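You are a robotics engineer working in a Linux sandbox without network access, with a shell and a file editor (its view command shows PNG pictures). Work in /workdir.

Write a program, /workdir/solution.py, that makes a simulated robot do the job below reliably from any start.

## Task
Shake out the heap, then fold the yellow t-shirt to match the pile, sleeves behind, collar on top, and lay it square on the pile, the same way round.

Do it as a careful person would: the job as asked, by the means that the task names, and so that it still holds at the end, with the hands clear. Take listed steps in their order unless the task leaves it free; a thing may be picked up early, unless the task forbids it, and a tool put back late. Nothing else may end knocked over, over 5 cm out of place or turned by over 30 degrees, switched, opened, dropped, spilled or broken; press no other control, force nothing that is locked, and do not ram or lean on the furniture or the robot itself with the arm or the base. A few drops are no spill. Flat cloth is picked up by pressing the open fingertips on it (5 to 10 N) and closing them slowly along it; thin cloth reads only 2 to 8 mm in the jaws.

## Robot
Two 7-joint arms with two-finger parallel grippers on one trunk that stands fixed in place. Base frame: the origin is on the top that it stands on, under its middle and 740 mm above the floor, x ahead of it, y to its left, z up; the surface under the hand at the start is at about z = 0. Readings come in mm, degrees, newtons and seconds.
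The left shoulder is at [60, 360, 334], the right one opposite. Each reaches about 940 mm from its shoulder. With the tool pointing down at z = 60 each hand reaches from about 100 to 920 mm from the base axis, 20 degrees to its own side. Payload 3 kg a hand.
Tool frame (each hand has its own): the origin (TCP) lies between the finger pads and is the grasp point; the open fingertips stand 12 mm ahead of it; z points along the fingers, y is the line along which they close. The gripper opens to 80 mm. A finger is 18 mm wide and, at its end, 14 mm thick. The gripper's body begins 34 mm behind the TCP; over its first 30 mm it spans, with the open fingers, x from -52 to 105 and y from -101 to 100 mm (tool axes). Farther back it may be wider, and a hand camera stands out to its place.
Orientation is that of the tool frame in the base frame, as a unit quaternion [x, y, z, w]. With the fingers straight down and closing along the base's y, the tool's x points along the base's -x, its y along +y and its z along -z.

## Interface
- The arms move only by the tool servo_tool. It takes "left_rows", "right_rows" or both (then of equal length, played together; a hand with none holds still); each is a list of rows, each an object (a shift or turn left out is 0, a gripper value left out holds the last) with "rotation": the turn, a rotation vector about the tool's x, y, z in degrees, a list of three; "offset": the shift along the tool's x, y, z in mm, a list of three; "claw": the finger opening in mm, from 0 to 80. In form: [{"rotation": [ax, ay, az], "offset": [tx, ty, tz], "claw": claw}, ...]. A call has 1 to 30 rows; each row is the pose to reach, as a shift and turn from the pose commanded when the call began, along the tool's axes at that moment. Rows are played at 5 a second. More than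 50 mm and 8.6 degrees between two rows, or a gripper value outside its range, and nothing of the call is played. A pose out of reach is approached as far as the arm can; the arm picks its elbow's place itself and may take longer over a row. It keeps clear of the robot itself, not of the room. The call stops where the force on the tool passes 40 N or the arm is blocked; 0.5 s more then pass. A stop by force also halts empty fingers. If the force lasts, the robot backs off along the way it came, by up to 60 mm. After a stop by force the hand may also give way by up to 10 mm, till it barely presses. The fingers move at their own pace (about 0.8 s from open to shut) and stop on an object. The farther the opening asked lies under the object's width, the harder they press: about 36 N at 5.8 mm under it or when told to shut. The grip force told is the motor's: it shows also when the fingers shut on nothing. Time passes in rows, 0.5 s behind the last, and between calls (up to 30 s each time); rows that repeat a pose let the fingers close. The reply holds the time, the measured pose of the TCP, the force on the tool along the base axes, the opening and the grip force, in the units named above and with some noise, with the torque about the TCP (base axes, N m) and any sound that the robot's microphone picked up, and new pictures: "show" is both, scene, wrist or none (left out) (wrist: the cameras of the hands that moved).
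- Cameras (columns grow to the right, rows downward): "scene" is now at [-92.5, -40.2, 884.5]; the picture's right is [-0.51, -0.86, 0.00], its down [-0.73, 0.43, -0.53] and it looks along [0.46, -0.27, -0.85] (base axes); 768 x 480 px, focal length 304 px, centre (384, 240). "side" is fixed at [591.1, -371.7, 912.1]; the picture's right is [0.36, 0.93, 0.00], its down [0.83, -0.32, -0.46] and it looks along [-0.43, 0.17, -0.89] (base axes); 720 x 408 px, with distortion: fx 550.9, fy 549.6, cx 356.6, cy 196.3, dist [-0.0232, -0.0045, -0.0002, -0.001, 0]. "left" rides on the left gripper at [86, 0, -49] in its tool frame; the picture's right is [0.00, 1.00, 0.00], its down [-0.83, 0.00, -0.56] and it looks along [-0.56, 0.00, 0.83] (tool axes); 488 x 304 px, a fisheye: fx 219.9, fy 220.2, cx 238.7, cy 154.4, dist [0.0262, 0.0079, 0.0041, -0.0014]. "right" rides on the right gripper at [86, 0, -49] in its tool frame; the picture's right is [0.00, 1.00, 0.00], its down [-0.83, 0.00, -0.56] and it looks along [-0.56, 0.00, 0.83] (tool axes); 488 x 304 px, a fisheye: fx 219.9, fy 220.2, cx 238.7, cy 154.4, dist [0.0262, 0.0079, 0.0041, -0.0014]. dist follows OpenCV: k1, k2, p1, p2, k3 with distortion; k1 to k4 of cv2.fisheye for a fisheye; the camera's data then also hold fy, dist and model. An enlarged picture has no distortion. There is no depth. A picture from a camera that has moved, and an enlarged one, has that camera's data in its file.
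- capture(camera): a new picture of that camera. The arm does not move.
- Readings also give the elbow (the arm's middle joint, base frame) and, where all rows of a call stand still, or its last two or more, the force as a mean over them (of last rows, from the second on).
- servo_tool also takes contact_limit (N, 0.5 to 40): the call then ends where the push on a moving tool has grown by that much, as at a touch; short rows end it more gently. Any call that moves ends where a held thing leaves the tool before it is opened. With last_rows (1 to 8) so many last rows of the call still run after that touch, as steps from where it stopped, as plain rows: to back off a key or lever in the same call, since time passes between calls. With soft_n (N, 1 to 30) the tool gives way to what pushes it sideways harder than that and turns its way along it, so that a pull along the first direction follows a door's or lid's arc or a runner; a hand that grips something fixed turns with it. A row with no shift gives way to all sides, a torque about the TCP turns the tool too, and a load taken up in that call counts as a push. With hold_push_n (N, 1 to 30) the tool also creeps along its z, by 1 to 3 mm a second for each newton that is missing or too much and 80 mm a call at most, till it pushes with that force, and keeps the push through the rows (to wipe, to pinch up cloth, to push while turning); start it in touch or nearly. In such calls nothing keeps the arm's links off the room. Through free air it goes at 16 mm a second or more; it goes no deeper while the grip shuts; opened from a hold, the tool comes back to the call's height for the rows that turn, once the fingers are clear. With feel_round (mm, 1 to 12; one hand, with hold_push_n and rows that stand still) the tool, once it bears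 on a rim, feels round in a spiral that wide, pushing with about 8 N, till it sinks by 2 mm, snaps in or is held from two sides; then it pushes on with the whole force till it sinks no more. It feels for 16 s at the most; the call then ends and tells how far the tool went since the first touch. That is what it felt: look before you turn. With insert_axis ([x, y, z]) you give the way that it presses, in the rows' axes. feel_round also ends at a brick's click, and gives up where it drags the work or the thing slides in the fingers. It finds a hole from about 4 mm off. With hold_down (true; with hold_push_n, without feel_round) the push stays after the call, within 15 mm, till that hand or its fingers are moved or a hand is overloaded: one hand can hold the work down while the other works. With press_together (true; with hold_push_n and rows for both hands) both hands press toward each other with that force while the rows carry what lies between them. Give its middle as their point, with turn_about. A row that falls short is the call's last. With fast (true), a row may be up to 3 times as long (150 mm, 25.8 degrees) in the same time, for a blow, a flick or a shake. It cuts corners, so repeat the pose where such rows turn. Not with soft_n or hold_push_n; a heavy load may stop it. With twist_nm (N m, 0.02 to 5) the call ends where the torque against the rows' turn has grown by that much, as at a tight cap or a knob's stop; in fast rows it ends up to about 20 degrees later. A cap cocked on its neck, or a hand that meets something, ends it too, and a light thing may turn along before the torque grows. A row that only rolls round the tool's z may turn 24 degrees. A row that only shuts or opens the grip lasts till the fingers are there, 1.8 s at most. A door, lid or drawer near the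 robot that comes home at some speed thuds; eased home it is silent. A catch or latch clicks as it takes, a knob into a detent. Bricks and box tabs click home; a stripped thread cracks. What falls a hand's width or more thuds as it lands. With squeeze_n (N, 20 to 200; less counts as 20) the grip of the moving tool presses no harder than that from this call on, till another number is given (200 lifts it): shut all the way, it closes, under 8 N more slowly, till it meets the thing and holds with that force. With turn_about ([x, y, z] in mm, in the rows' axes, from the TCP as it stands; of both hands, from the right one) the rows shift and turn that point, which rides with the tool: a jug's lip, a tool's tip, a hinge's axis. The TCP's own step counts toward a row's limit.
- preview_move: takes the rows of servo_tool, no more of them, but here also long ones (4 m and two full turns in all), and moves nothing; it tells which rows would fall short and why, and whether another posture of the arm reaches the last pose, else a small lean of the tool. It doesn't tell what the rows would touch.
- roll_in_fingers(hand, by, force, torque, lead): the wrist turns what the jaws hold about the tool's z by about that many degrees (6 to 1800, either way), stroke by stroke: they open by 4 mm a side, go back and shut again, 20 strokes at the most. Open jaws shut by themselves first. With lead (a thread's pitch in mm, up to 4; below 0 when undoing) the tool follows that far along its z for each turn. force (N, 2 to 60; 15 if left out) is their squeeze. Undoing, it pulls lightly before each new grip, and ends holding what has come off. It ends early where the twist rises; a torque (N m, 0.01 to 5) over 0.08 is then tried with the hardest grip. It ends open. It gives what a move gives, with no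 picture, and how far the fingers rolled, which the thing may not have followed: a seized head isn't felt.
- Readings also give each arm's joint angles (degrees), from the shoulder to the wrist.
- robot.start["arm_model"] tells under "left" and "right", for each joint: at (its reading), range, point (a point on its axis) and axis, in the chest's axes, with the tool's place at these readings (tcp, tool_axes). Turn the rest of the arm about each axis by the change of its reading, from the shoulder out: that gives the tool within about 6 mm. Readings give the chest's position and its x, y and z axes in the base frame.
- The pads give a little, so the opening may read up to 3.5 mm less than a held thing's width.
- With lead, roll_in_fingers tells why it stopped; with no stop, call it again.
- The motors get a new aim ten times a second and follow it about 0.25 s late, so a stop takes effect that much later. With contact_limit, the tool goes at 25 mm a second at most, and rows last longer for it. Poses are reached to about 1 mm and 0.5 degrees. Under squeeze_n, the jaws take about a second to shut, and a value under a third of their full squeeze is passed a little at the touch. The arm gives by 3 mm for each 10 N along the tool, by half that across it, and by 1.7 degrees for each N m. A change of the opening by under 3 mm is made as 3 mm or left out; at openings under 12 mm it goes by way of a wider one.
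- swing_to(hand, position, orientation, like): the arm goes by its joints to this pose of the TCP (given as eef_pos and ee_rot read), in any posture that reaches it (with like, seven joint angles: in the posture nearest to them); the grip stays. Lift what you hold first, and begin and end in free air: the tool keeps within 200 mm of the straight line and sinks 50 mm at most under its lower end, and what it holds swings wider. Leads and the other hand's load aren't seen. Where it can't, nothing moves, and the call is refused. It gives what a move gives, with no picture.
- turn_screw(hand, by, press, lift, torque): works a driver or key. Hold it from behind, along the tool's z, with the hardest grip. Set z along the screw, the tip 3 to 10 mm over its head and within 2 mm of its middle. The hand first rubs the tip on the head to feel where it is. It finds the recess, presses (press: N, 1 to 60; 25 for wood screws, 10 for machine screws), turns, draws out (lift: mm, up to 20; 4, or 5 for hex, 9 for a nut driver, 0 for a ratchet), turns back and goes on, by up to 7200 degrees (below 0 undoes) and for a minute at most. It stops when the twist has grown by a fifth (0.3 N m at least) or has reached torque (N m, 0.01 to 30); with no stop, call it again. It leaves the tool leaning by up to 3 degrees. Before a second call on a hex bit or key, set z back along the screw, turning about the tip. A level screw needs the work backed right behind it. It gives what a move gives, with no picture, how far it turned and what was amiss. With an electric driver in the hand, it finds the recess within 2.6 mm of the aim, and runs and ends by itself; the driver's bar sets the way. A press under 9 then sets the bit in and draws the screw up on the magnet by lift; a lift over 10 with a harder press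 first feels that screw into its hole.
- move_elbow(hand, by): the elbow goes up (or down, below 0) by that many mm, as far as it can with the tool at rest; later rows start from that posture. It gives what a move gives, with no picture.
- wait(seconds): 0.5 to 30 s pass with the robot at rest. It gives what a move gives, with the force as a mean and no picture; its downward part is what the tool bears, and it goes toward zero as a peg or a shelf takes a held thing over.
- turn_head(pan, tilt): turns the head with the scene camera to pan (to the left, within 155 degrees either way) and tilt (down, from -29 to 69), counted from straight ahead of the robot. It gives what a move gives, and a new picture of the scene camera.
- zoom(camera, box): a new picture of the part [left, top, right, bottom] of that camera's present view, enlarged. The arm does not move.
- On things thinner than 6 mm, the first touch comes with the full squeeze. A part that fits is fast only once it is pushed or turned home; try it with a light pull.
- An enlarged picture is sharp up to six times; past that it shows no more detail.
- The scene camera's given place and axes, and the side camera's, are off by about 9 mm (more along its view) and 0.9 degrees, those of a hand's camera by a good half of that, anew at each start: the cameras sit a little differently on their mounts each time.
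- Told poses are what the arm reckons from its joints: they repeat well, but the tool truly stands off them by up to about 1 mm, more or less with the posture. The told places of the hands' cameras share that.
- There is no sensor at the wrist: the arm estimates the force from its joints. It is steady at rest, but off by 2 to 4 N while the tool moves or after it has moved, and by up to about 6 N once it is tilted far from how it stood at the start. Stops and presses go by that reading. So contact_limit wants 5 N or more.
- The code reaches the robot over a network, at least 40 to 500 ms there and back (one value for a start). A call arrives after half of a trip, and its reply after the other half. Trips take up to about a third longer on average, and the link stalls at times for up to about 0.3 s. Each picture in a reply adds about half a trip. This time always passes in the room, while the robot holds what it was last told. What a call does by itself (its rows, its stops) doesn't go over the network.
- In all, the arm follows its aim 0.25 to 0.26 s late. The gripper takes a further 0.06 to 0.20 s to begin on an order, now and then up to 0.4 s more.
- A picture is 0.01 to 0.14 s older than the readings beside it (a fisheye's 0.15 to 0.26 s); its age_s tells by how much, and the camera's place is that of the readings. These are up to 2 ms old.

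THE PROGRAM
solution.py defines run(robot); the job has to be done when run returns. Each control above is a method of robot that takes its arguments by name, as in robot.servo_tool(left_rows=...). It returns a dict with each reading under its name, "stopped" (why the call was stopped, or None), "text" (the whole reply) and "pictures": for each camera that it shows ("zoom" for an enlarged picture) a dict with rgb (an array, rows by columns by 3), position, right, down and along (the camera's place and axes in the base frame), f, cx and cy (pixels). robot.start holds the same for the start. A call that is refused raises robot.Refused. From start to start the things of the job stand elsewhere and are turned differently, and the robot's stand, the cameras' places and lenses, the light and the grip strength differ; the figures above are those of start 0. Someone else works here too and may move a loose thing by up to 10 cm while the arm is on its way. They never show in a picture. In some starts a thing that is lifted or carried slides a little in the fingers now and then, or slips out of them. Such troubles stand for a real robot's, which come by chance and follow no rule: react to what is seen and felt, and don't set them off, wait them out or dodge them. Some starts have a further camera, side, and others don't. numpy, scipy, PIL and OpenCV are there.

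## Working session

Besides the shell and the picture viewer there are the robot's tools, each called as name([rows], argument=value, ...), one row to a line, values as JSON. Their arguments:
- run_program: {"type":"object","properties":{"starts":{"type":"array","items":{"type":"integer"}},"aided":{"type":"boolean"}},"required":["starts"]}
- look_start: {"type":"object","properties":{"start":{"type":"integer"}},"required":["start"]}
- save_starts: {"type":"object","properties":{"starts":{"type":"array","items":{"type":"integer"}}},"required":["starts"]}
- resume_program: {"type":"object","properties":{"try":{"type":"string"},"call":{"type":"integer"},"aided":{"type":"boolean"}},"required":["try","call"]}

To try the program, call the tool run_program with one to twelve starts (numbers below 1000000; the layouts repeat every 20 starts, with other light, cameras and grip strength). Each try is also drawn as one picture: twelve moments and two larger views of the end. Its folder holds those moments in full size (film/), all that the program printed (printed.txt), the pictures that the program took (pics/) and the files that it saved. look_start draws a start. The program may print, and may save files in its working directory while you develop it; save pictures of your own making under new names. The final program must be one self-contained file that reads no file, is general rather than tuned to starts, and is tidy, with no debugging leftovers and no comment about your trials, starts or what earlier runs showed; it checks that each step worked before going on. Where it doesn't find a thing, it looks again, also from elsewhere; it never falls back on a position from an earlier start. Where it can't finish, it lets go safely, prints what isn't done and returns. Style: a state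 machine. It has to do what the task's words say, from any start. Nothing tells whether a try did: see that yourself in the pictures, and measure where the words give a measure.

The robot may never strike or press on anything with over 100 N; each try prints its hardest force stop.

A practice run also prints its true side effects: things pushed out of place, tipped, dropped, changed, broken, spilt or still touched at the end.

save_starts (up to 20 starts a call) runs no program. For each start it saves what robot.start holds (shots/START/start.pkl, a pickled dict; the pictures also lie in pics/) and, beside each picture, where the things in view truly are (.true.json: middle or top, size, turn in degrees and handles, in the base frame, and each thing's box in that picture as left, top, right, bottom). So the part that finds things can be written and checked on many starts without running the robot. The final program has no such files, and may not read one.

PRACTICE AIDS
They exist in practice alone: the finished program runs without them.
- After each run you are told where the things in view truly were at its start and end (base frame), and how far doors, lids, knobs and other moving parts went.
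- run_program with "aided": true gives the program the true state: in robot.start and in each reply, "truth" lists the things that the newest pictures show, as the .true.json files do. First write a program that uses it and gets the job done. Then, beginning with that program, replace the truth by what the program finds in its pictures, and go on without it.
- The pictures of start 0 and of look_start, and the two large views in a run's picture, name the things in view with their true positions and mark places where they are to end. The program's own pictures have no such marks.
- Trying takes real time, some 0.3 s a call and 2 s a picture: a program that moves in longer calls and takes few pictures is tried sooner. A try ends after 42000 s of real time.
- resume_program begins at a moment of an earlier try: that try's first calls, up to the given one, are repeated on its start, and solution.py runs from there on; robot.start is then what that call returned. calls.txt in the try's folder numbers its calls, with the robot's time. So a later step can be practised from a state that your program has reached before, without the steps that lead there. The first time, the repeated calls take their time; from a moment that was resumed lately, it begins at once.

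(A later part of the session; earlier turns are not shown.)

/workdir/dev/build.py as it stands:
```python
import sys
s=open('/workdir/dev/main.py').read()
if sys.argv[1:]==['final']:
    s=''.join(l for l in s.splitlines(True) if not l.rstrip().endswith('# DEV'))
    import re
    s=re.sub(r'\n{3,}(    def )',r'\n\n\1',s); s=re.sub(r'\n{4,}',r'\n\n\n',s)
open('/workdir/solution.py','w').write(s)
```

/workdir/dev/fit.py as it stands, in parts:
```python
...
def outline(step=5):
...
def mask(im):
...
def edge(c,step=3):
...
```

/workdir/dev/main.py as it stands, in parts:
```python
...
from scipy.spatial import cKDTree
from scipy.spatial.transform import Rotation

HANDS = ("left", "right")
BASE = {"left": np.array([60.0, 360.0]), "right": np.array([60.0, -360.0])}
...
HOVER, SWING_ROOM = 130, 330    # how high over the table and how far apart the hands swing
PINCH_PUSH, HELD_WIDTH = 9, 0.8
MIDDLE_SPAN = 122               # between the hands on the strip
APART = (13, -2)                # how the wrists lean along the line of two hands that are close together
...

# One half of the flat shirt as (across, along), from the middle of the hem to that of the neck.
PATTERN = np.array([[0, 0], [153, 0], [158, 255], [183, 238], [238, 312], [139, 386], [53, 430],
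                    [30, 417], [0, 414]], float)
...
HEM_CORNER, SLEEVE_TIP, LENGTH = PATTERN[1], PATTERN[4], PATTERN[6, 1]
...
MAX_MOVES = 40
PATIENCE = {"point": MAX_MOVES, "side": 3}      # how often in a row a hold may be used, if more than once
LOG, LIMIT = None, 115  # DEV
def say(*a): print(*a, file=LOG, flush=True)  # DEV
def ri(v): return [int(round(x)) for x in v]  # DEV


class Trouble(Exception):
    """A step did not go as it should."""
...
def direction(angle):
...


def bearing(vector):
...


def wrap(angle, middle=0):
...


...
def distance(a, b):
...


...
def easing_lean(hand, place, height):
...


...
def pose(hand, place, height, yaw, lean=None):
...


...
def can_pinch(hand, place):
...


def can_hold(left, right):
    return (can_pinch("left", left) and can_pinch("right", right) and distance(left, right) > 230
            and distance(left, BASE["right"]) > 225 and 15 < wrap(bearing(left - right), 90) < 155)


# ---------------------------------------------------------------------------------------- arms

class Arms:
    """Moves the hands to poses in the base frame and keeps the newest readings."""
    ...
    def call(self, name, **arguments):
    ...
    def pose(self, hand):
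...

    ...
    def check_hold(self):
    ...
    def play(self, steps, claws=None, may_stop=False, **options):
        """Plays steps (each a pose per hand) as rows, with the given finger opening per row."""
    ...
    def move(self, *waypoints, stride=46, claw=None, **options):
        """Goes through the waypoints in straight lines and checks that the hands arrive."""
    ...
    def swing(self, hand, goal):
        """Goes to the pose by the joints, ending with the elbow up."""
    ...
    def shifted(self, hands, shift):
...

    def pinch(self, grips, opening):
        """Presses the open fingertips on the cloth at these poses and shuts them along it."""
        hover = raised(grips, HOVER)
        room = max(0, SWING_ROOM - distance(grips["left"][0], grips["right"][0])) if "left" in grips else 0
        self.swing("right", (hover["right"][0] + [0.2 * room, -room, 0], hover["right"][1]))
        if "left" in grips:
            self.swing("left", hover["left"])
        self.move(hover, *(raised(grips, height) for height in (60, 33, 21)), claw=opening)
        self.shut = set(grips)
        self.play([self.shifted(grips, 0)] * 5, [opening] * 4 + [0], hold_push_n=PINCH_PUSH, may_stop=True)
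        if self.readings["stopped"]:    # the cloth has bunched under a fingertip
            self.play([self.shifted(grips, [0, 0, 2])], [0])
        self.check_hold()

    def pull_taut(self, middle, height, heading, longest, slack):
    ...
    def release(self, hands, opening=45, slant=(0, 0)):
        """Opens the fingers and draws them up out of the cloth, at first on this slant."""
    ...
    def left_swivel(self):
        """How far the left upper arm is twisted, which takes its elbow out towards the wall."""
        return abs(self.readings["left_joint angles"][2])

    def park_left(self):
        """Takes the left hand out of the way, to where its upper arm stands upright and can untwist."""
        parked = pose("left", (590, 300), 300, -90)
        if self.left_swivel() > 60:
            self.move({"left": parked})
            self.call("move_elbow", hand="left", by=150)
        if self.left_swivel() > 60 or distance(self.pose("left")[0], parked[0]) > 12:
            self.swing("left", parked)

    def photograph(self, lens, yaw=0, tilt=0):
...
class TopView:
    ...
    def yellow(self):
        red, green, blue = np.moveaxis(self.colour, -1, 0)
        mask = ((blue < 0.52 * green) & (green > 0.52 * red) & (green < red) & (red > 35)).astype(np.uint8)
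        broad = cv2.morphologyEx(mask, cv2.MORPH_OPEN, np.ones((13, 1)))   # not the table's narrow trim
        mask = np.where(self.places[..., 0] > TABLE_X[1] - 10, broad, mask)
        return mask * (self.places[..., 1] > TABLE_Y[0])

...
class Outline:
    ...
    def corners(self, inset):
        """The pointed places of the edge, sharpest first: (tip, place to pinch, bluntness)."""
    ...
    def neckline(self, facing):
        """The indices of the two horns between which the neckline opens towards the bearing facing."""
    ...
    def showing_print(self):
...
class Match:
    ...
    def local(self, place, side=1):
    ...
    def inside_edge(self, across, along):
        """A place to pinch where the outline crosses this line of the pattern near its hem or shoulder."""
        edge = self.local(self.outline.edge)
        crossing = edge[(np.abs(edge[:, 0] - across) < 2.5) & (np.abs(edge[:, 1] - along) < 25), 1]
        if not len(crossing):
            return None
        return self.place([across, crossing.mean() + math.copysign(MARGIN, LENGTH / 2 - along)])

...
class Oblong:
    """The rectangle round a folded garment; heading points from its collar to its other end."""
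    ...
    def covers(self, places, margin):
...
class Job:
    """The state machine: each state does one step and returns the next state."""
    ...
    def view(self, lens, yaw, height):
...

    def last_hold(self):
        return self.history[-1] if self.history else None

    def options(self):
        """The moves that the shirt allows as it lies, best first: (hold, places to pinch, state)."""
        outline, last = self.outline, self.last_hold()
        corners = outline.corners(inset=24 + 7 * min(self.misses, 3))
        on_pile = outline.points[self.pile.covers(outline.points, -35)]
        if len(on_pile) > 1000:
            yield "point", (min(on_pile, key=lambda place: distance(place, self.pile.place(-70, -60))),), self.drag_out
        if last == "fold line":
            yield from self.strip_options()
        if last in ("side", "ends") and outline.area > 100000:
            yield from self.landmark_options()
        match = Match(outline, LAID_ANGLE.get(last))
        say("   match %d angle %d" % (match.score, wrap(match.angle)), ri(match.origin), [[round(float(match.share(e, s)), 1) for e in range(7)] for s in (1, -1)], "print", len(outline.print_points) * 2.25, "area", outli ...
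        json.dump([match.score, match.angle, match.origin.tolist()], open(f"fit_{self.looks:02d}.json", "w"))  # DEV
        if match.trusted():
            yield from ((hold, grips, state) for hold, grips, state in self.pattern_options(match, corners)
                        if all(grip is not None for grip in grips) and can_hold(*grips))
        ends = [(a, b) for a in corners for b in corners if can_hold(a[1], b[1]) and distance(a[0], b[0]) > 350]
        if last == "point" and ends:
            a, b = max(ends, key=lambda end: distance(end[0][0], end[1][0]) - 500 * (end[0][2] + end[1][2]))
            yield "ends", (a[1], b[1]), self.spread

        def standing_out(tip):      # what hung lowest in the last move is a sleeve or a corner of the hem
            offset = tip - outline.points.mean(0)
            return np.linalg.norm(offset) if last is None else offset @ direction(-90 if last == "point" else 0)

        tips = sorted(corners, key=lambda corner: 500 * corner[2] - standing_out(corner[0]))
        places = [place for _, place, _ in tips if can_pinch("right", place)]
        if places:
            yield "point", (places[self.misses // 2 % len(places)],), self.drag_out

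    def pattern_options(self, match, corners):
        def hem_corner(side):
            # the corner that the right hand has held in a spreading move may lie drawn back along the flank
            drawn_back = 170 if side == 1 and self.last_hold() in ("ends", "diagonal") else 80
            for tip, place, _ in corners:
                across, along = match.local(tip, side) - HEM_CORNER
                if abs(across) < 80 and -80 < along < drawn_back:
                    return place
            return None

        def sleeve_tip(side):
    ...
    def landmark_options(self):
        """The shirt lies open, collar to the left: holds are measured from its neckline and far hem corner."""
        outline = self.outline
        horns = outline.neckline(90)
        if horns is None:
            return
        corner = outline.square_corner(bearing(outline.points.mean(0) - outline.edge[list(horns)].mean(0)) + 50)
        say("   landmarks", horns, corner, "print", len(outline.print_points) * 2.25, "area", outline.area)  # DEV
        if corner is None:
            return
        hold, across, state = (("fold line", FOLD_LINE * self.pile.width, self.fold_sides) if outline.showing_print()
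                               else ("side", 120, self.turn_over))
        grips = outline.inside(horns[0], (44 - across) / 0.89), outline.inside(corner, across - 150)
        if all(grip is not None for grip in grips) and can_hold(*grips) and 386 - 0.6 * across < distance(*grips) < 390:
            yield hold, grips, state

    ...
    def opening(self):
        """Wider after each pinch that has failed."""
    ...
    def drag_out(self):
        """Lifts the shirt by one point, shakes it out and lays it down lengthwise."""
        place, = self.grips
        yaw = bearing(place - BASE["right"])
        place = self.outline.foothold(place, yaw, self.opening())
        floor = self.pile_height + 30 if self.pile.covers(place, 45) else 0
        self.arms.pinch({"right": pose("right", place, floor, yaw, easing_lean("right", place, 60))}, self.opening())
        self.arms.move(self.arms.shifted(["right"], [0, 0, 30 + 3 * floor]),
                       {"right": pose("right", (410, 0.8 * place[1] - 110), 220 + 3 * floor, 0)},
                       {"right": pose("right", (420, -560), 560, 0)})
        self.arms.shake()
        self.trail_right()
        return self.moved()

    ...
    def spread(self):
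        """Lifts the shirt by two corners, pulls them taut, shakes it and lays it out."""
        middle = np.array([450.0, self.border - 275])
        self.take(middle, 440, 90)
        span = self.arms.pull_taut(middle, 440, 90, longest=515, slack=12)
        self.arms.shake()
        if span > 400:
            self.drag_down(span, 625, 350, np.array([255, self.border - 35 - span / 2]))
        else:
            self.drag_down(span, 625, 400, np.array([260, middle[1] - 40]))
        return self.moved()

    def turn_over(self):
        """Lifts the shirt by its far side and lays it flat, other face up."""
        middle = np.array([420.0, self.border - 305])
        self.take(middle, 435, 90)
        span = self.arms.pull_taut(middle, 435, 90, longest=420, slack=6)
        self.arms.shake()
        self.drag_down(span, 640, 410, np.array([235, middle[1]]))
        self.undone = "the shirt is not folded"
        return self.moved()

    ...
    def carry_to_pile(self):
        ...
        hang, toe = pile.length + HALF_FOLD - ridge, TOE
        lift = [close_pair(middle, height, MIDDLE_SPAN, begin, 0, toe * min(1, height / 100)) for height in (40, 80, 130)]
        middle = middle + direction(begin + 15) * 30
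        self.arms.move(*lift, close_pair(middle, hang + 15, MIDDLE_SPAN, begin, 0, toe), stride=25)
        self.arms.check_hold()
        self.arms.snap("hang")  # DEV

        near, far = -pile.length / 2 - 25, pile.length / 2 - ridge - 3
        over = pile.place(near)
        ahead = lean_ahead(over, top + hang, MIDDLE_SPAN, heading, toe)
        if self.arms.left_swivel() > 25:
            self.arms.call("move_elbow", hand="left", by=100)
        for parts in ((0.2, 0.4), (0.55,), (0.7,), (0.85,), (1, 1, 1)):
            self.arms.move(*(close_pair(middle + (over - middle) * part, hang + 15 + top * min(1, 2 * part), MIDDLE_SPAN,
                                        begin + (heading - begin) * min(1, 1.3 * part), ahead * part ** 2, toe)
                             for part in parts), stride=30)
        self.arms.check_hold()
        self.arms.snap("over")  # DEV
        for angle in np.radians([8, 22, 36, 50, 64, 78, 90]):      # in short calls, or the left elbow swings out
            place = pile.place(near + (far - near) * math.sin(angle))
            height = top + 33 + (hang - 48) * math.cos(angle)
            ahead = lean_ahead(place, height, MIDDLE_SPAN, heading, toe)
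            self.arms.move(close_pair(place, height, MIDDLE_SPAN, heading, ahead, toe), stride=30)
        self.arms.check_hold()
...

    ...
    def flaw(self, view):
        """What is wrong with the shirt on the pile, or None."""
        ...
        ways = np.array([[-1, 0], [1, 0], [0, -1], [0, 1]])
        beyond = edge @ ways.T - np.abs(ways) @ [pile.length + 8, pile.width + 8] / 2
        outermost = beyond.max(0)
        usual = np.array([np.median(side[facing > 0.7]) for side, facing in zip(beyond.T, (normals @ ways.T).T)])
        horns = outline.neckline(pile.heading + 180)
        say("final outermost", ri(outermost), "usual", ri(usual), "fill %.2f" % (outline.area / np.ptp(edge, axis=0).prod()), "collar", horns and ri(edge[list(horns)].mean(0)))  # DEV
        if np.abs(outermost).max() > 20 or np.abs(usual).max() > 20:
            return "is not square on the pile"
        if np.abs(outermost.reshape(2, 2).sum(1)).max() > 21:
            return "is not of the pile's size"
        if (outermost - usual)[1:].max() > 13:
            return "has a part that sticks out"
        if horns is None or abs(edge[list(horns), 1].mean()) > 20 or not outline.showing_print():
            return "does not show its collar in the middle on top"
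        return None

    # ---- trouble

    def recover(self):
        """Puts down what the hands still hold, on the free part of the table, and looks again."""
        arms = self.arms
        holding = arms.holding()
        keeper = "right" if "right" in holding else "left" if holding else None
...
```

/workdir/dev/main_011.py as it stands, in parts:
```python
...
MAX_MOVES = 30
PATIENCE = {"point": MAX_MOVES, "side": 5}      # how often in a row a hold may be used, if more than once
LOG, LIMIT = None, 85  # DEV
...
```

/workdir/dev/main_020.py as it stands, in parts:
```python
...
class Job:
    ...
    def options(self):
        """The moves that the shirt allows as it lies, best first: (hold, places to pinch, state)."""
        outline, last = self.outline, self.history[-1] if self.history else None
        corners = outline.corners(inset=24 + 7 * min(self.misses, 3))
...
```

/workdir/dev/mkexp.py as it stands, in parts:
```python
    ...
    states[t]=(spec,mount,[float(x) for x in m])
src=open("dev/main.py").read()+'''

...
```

```bash
cd /workdir; python3 - <<'E'
s=open('dev/main.py').read()
def rep(a,b):
    global s
    assert s.count(a)==1,(s.count(a),a); s=s.replace(a,b)
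rep("PINCH_PUSH, HELD_WIDTH = 9, 0.8","PINCH_PUSH, HELD_WIDTH = 9, 1.4")
rep('PATIENCE = {"point": MAX_MOVES, "side": 3}','PATIENCE = {"point": MAX_MOVES, "side": 5}')
rep('''        if self.left_swivel() > 60:
            self.move({"left": parked})
            self.call("move_elbow", hand="left", by=150)
        if self.left_swivel() > 60 or distance(self.pose("left")[0], parked[0]) > 12:
''','''        if self.left_swivel() > 60:
            self.call("move_elbow", hand="left", by=150)
        if self.left_swivel() > 90:
            self.move({"left": parked})
        if self.left_swivel() > 60 or distance(self.pose("left")[0], parked[0]) > 12:
''')
rep('''    def pinch(self, grips, opening):
        """Presses the open fingertips on the cloth at these poses and shuts them along it."""
''','''    def pinch(self, grips, opening, feel=0):
        """Presses the open fingertips on the cloth at these poses, or up to feel lower, and shuts them along it."""
''')
rep('''        self.shut = set(grips)
        self.play([self.shifted(grips, 0)] * 5, [opening] * 4 + [0], hold_push_n=PINCH_PUSH, may_stop=True)
        if self.readings["stopped"]:    # the cloth has bunched under a fingertip
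            self.play([self.shifted(grips, [0, 0, 2])], [0])
        self.check_hold()
''','''        if feel:
            self.move(self.shifted(grips, [0, 0, -feel]), stride=4, contact_limit=6, may_stop=True)
        self.shut = set(grips)
        claws = [opening] * (10 if feel else 4) + [0]
        self.play([self.shifted(grips, 0)] * len(claws), claws, hold_push_n=PINCH_PUSH + 2 * bool(feel), may_stop=True)
        self.play([self.shifted(grips, [0, 0, 3])], [0], may_stop=True)    # frees cloth wedged under a fingertip
        self.check_hold()
''')
rep('''        mask = ((blue < 0.52 * green) & (green > 0.52 * red) & (green < red) & (red > 35)).astype(np.uint8)
''','''        mask = ((blue < 0.52 * green) & (green > 0.52 * red) & (green < red) & (red > 35)).astype(np.uint8)
        if mask.any():      # deep shadows in warm light are less yellow than the shirt
            mask[blue / green > np.median((blue / green)[mask > 0]) + 0.15] = 0
''')
rep('''            # the corner that the right hand has held in a spreading move may lie drawn back along the flank
            drawn_back = 170 if side == 1 and self.last_hold() in ("ends", "diagonal") else 80
            for tip, place, _ in corners:
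                across, along = match.local(tip, side) - HEM_CORNER
                if abs(across) < 80 and -80 < along < drawn_back:
                    return place
            return None
''','''            """It may lie drawn back along the flank, so a miss in that direction counts for less."""
            misses = [np.linalg.norm((match.local(tip, side) - HEM_CORNER) * [1, 0.5]) for tip, _, _ in corners]
            return corners[np.argmin(misses)][1] if min(misses, default=math.inf) < 100 else None
''')
rep('''    def last_hold(self):
        return self.history[-1] if self.history else None

''','''    def can_hold(self, left, right):
        return (left is not None and right is not None and can_pinch("left", left) and can_pinch("right", right)
                and not self.pile.covers(np.array([left, right]), 40).any()
                and distance(left, right) > 230 and distance(left, BASE["right"]) > 225
                and 15 < wrap(bearing(left - right), 90) < 155)

''')
rep('''def can_hold(left, right):
    return (can_pinch("left", left) and can_pinch("right", right) and distance(left, right) > 230
            and distance(left, BASE["right"]) > 225 and 15 < wrap(bearing(left - right), 90) < 155)


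''','')
rep("outline, last = self.outline, self.last_hold()","outline, last = self.outline, self.history[-1] if self.history else None")
rep('''            yield from ((hold, grips, state) for hold, grips, state in self.pattern_options(match, corners)
                        if all(grip is not None for grip in grips) and can_hold(*grips))
        ends = [(a, b) for a in corners for b in corners if can_hold(a[1], b[1]) and distance(a[0], b[0]) > 350]''','''            yield from (option for option in self.pattern_options(match, corners) if self.can_hold(*option[1]))
        ends = [(a, b) for a in corners for b in corners if self.can_hold(a[1], b[1]) and distance(a[0], b[0]) > 350]''')
rep("if all(grip is not None for grip in grips) and can_hold(*grips) and 386","if self.can_hold(*grips) and 386")
rep('''        places = [place for _, place, _ in tips if can_pinch("right", place)]
''','''        places = [place for _, place, _ in tips if can_pinch("right", place)]
        places = [place for place in places if not self.pile.covers(place, PILE_BERTH)] or places
''')
rep('''        floor = self.pile_height + 30 if self.pile.covers(place, 45) else 0
        self.arms.pinch({"right": pose("right", place, floor, yaw, easing_lean("right", place, 60))}, self.opening())
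        self.arms.move(self.arms.shifted(["right"], [0, 0, 30 + 3 * floor]),
                       {"right": pose("right", (410, 0.8 * place[1] - 110), 220 + 3 * floor, 0)},''','''        floor = self.pile_height + 50 if self.pile.covers(place, PILE_BERTH) else 0
        grip = pose("right", place, floor, yaw, easing_lean("right", place, 60))
        self.arms.pinch({"right": grip}, self.opening(), feel=floor)
        self.arms.move(self.arms.shifted(["right"], [0, 0, 30 + 2.5 * floor]),
                       {"right": pose("right", (410, 0.8 * place[1] - 110), 220 + 2.5 * floor, 0)},''')
rep("MIDDLE_SPAN = 122 ","PILE_BERTH = 100                # within this of the pile, a single hand feels its way down\nMIDDLE_SPAN = 122 ")
rep("longest=515, slack=12","longest=505, slack=12")
rep("longest=420, slack=6","longest=388, slack=6")
rep("        over = pile.place(near)\n","        over = pile.place(near, -DRIFT)\n")
rep("place = pile.place(near + (far - near) * math.sin(angle))","place = pile.place(near + (far - near) * math.sin(angle), -DRIFT)")
rep("\n# One half of the flat shirt","DRIFT = 4                       # how far to their left the cloth then hangs\n\n# One half of the flat shirt")
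a=s.index("        beyond = edge @ ways.T"); b=s.index("    # ---- trouble")
s=s[:a]+'''        beyond = edge @ ways.T - np.abs(ways) @ [pile.length + 8, pile.width + 8] / 2
        outermost, usual, bulges = beyond.max(0), [], []
        for way, heights in zip(ways, beyond.T):
            side = (normals @ way > 0.7) & (heights > heights.max() - 60)
            along, heights = edge[side] @ way[::-1], heights[side]
            usual.append(np.median(heights))
            bulges.append((heights - np.polyval(theilslopes(heights, along)[:2], along)).max())
        horns = outline.neckline(pile.heading + 180)
        say("final outermost", ri(outermost), "usual", ri(usual), "bulges", ri(bulges), "fill %.2f" % (outline.area / np.ptp(edge, axis=0).prod()), "collar", horns and ri(edge[list(horns)].mean(0)))  # DEV
        if np.abs([outermost, usual]).max() > 21 or (outermost - usual).max() > 19:
            return "is not square on the pile"
        if np.abs(outermost.reshape(2, 2).sum(1)).max() > 21:
            return "is not of the pile's size"
        if max(bulges[1:]) > 13:    # the collar end is not straight
            return "has a part that sticks out"
        middle = (usual[3] - usual[2]) / 2
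        if horns is None or abs(edge[list(horns), 1].mean() - middle) > 20 or not outline.showing_print():
            return "does not show its collar in the middle on top"
        return None

'''+s[b:]
rep("from scipy.spatial.transform import Rotation\n","from scipy.spatial.transform import Rotation\nfrom scipy.stats import theilslopes\n")
open('dev/main.py','w').write(s)
E
cat > dev/t_flaw.py <<'E'
"""python3 dev/t_flaw.py RUN... : flaw() on every saved view of a laid packet."""
import sys,glob,re,io,types,os,numpy as np
sys.path.insert(0,'/workdir/dev')
import t_opt as T, main as M
for run in sys.argv[1:]:
  for d in sorted(glob.glob(f'/workdir/runs/{run}_start*')):
    L=open(d+'/log.txt').read(); n=int(d.split('start')[1])
    for m in re.finditer(r'look (\d+) .*\nfinal',L):
        p=re.findall(r'pile \[ *(\S+) +(\S+) *\] (\S+) (\d+) x (\d+)',L[:m.start()])[-1]; p=[float(x) for x in p]
        job=M.Job(types.SimpleNamespace(start={})); job.pile=M.Oblong.__new__(M.Oblong); job.pile.__dict__.update(middle=np.array(p[:2]),heading=p[2]-90,length=p[3],width=p[4])
        M.LOG=io.StringIO(); f=job.flaw(T.view(run,n,int(m.group(1)))); print(run,n,M.LOG.getvalue().strip(),f)
E
python3 dev/t_flaw.py 020 021; python3 dev/t_opt.py 021 55.5:side 56.10:ends 56.11:side 56.12:side 56.13:side 57.7:ends 57.8:side 57.9:side 57.10:side 62.11:side 62.13:diagonal 62.3:ends 60.4:diagonal 53.4:ends 54.3:ends 58.4:ends 58.5:sleeves 58.7:side 60.3:ends 60.7:side 62.8:ends 62.9:sleeves 54.11:ends 55.6:side; cat dev/dry3.py
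```

```text
020 43 final outermost [8, -12, -20, -9] usual [1, -15, -21, -12] bulges [8, 1, 1, 4] fill 0.93 collar [-121, -7] is not square on the pile
020 44 final outermost [1, -5, -17, -6] usual [-9, -6, -20, -14] bulges [10, 1, 3, 6] fill 0.90 collar [-113, -15] is not of the pile's size
020 45 final outermost [13, -11, 5, -6] usual [3, -12, -8, -13] bulges [9, 1, 6, 3] fill 0.86 collar [-127, -5] None
020 48 final outermost [-1, -11, -10, 7] usual [-10, -12, -17, 0] bulges [8, 1, 5, 1] fill 0.89 collar [-112, 23] None
020 49 final outermost [4, -10, -3, -5] usual [-5, -11, -15, -12] bulges [7, 1, 7, 4] fill 0.88 collar [-117, 1] None
020 50 final outermost [1, -9, -20, -1] usual [-11, -10, -21, -6] bulges [9, 1, 2, 5] fill 0.91 collar [-113, 6] is not square on the pile
020 51 final outermost [4, -10, 0, 0] usual [-7, -11, -11, -6] bulges [9, 1, 3, 3] fill 0.87 collar [-115, -16] None
021 53 final outermost [-1, -2, -5, 13] usual [-12, -5, -9, -2] bulges [9, 0, 3, 4] fill 0.87 collar [-112, -5] None
021 54 final outermost [-5, 0, -7, -3] usual [-14, -2, -20, -4] bulges [9, 1, 9, 1] fill 0.89 collar [-109, 12] None
021 55 final outermost [6, -5, 2, -6] usual [-4, -7, -7, -10] bulges [9, 2, 8, 4] fill 0.89 collar [-119, -6] None
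021 56 final outermost [9, -4, -1, 9] usual [-2, -6, -10, 7] bulges [9, 2, 8, 1] fill 0.89 collar [-122, 5] None
021 58 final outermost [12, -10, -15, 12] usual [-4, -13, -19, 7] bulges [10, 2, 3, 1] fill 0.88 collar [-119, 22] None
021 59 final outermost [5, -7, 0, 5] usual [-3, -10, -9, 1] bulges [7, 3, 8, 3] fill 0.90 collar [-117, 1] None
021 60 final outermost [1, -9, 0, -1] usual [-7, -10, -9, -6] bulges [6, 1, 7, 5] fill 0.91 collar [-114, -3] None
021 66 final outermost [1, -6, -3, 3] usual [-8, -7, -8, -2] bulges [10, 1, 3, 3] fill 0.91 collar [-115, -1] None
021 67 final outermost [8, -8, 2, -8] usual [-5, -9, -7, -10] bulges [8, 0, 3, 1] fill 0.89 collar [-118, -9] None

_cp = close_pair
def close_pair(middle, height, *a):
    return _cp(middle, max(height, 135) if middle[1] < -150 else height, *a)

def run(robot):
    global LOG, APART, MIDDLE_SPAN; LOG = open("log.txt", "w")
    import types
    job = Job(robot); arms = job.arms; A = np.array
    seen = []
    def report(self, tag):
        s = self.readings
        seen.append((s["left_elbow"][1], s["left_elbow"][0], s["right_elbow"][0]))
        say("  ", tag, " ".join("%s%s q%s el%s" % (h[0], ri(s[h + "_eef_pos"]), ri(s[h + "_joint angles"]), ri(s[h + "_elbow"])) for h in HANDS).replace(", ", ","))
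        if s["left_elbow"][1] > 480 or s["right_elbow"][0] < -135: 
            if guard: raise Trouble("elbow")
    Arms.report = report; Arms.snap = lambda *a: None
    guard = False
    rng = np.random.default_rng(int(abs(robot.start["left_eef_pos"][0]) * 1000 + abs(robot.start["right_eef_pos"][1]) * 10))
    arms.park_left()
    PILES = [(366, 169, 20), (373, 139, 22), (393, 162, 1), (370, 58, -30), (417, 143, 19), (409, 111, 9), (369, 38, -14), (444, 58, -11), (383, 138, 24), (444, 94, -3), (432, 44, 13)]
    for trial in range(4):
        x, y, h = PILES[rng.integers(len(PILES))] if trial else PILES[0]
        job.variant = int(rng.integers(4)); job.hold = "middle"
        begin, middle = 29, A([438., -290])
        try:
            hover = close_pair(middle, 135, MIDDLE_SPAN, begin)
            arms.swing("right", (hover["right"][0] + [40, -200, 0], hover["right"][1]))
            arms.swing("left", hover["left"])
            arms.move(hover, claw=70)
            least = MIDDLE_SPAN
            arms.move(close_pair(middle, 135, MIDDLE_SPAN, begin), claw=20)
            job.pile = Oblong.__new__(Oblong); job.pile.middle = A([x, y], float); job.pile.heading = h; job.pile.length = 222; job.pile_height = 42
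            job.grips = middle + direction(begin) * 50, middle - direction(begin) * 50
            seen.clear(); guard = True
            job.carry_to_pile()
            arms.release(HANDS, 30, 0.7 * direction(h))
            result = "OK"
        except Trouble as t:
            result = "TROUBLE " + str(t)[:100]
        guard = False
        e = A(seen)
        say("RESULT", (x, y, h), APART, "toe", 6 * (job.variant // 2), "least", least, "elbows", ri([e[:, 0].max(), e[:, 1].min(), e[:, 2].min()]), len(e), result)
        try:
            if arms.readings["left_elbow"][1] > 450:
                arms.call("move_elbow", hand="left", by=80); say("ELBOW after", ri(arms.readings["left_elbow"]))
            p, r = arms.pose("right")
            arms.move({"right": (A([420., -200, 300]), r)}, may_stop=True)
            arms.swing("right", pose("right", (420, -450), 300, 0))
            arms.swing("left", pose("left", (450, 380), 310, 0))
        except Trouble as t:
            say("RESET", str(t)[:100]); return
```

View /tmp/a.png

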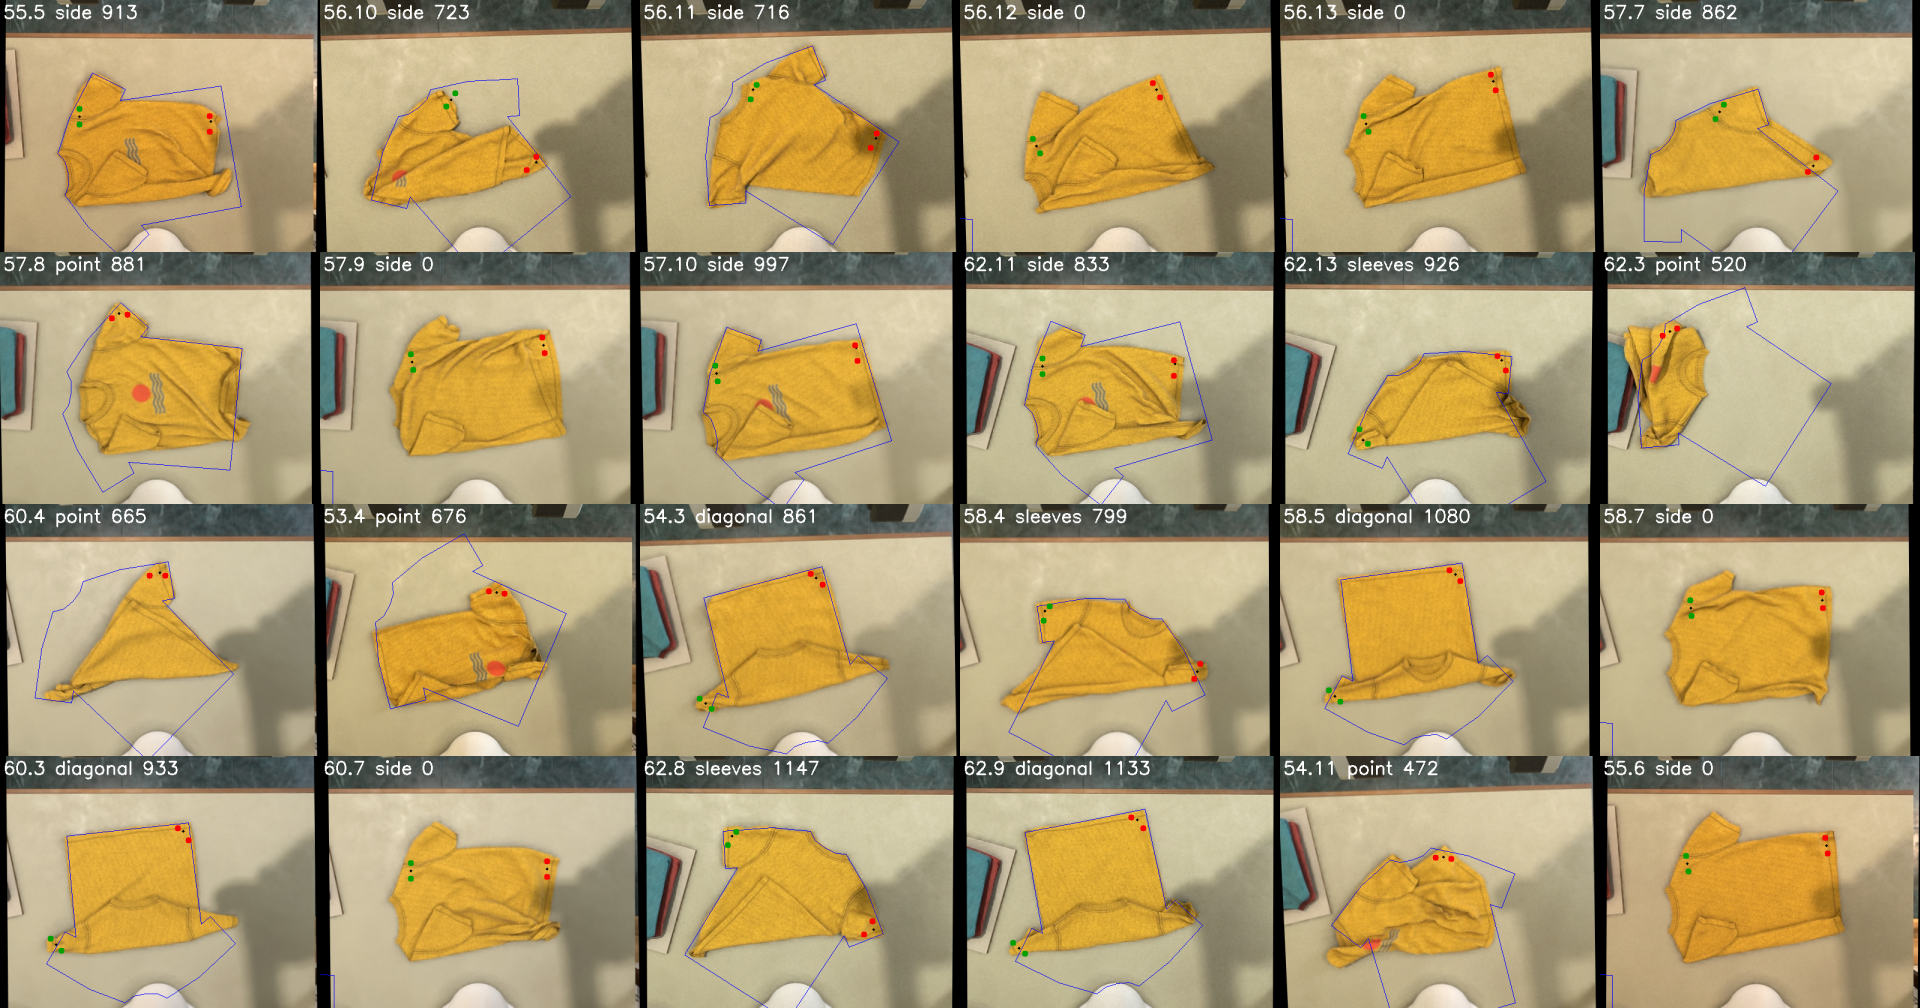

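```bash
cd /workdir; sed -i 's/(np.abs(edge\[:, 1\] - along) < 25), 1\]/(np.abs(edge[:, 1] - along) < 35), 1]/' dev/main.py; LOG=1 python3 dev/t_opt.py 021 57.8:side 57.10:side 55.5:side 62.11:side | cut -c1-150
cat > dev/dry4.py <<'E'

_cp = close_pair
def close_pair(middle, height, *a):
    return _cp(middle, max(height, 135) if middle[1] < -150 else height, *a)

def run(robot):
    global LOG; LOG = open("log.txt", "w")
    job = Job(robot); arms = job.arms; A = np.array
    seen = []; fake = {"hold": set(), "stop": 99}
    def report(self, tag):
        s = self.readings
        seen.append((s["left_elbow"][1], s["left_elbow"][0], s["right_elbow"][0], s["left_joint angles"][2]))
        say("  ", tag, " ".join("%s%s q%s el%s" % (h[0], ri(s[h + "_eef_pos"]), ri(s[h + "_joint angles"]), ri(s[h + "_elbow"])) for h in HANDS).replace(", ", ","), (s.get("stopped") or "")[:90])
        fake["stop"] -= 1
        if fake["stop"] == 0: raise Trouble("fake slip")
    Arms.report = report; Arms.snap = lambda *a: None
    Arms.holding = lambda self: fake["hold"] & self.shut
    def result(tag):
        e = A(seen); say("RESULT", tag, "Ly %d Lx %d Rx %d q3 %d..%d" % (e[:, 0].max(), e[:, 1].min(), e[:, 2].min(), e[:, 3].min(), e[:, 3].max())); seen.clear()
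    rng = np.random.default_rng(int(abs(robot.start["left_eef_pos"][0]) * 1000 + abs(robot.start["right_eef_pos"][1]) * 10))
    arms.park_left()
    PILES = [(366, 169, 20), (373, 139, 22), (393, 162, 1), (370, 58, -30), (417, 143, 19), (409, 111, 9), (369, 38, -14), (444, 58, -11), (383, 138, 24), (444, 94, -3), (432, 44, 13)]
    job.border = -100
    for trial in range(5):
        x, y, h = PILES[rng.integers(len(PILES))] if trial else PILES[rng.integers(3)]
        job.hold = "middle"; begin, middle = 29, A([438., -290])
        try:
            arms.swing("right", pose("right", (420, -450), 400, 0))
            if not trial: result("start")
            hover = close_pair(middle, 135, MIDDLE_SPAN, begin)
            arms.swing("right", (hover["right"][0] + [40, -200, 0], hover["right"][1]))
            arms.swing("left", hover["left"])
            arms.move(hover, claw=70)
            arms.move(close_pair(middle, 135, MIDDLE_SPAN, begin), claw=8)
            job.pile = Oblong.__new__(Oblong); job.pile.middle = A([x, y], float); job.pile.heading = h; job.pile.length = 222; job.pile_height = 42
            job.grips = middle + direction(begin) * 50, middle - direction(begin) * 50
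            arms.shut = set(HANDS); fake["hold"] = set(HANDS); fake["stop"] = 99 if trial < 3 else int(rng.integers(2, 13))
            tag = "%s stop %d" % ((x, y, h), fake["stop"])
            try:
                job.carry_to_pile()
                arms.release(HANDS, 30, 0.7 * direction(h))
            except Trouble as t:
                fake["stop"] = 99; fake["hold"] = {HANDS[trial % 2]}; tag += " %s keeper %s" % (t, fake["hold"])
                result(tag); say("RECOVER")
                job.recover()
            fake["stop"] = 99
            result(tag)
            arms.park_left()
            result("park")
        except Trouble as t:
            say("RESULT TROUBLE", str(t)[:150]); return
E
python3 dev/build.py; cat dev/dry4.py >> solution.py; python3 -m py_compile solution.py
```

```text
57.8    match 881 angle -5 [308, -558] [[1.0, 1.0, 0.8, 0.9, 0.6, 0.0, 0.0], [0.2, 0.0, 0.0, 0.0, 0.0, 0.0, 0.0]] print 4257.0 area 109005.75
   -> side [[474, -232], [442, -551]]

57.10    match 997 angle 16 [376, -553] [[0.8, 0.1, 0.8, 1.0, 0.9, 1.0, 0.1], [0.8, 0.0, 0.0, 0.0, 0.0, 0.3, 0.4]] print 2778.75 area 111975.75
   -> side [[397, -159], [461, -509]]

55.5    match 913 angle 9 [335, -548] [[0.0, 0.2, 0.6, 0.9, 0.9, 1.0, 1.0], [0.0, 0.0, 0.0, 0.0, 0.0, 0.4, 1.0]] print 1640.25 area 98453.25
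   -> side [[409, -168], [397, -496]]

62.11    match 833 angle 15 [379, -560] [[0.0, 0.1, 0.7, 0.6, 0.6, 1.0, 1.0], [0.1, 0.0, 0.0, 0.0, 0.0, 0.3, 0.9]] print 2182.5 area 96554.25
   -> side [[415, -176], [421, -507]]
```

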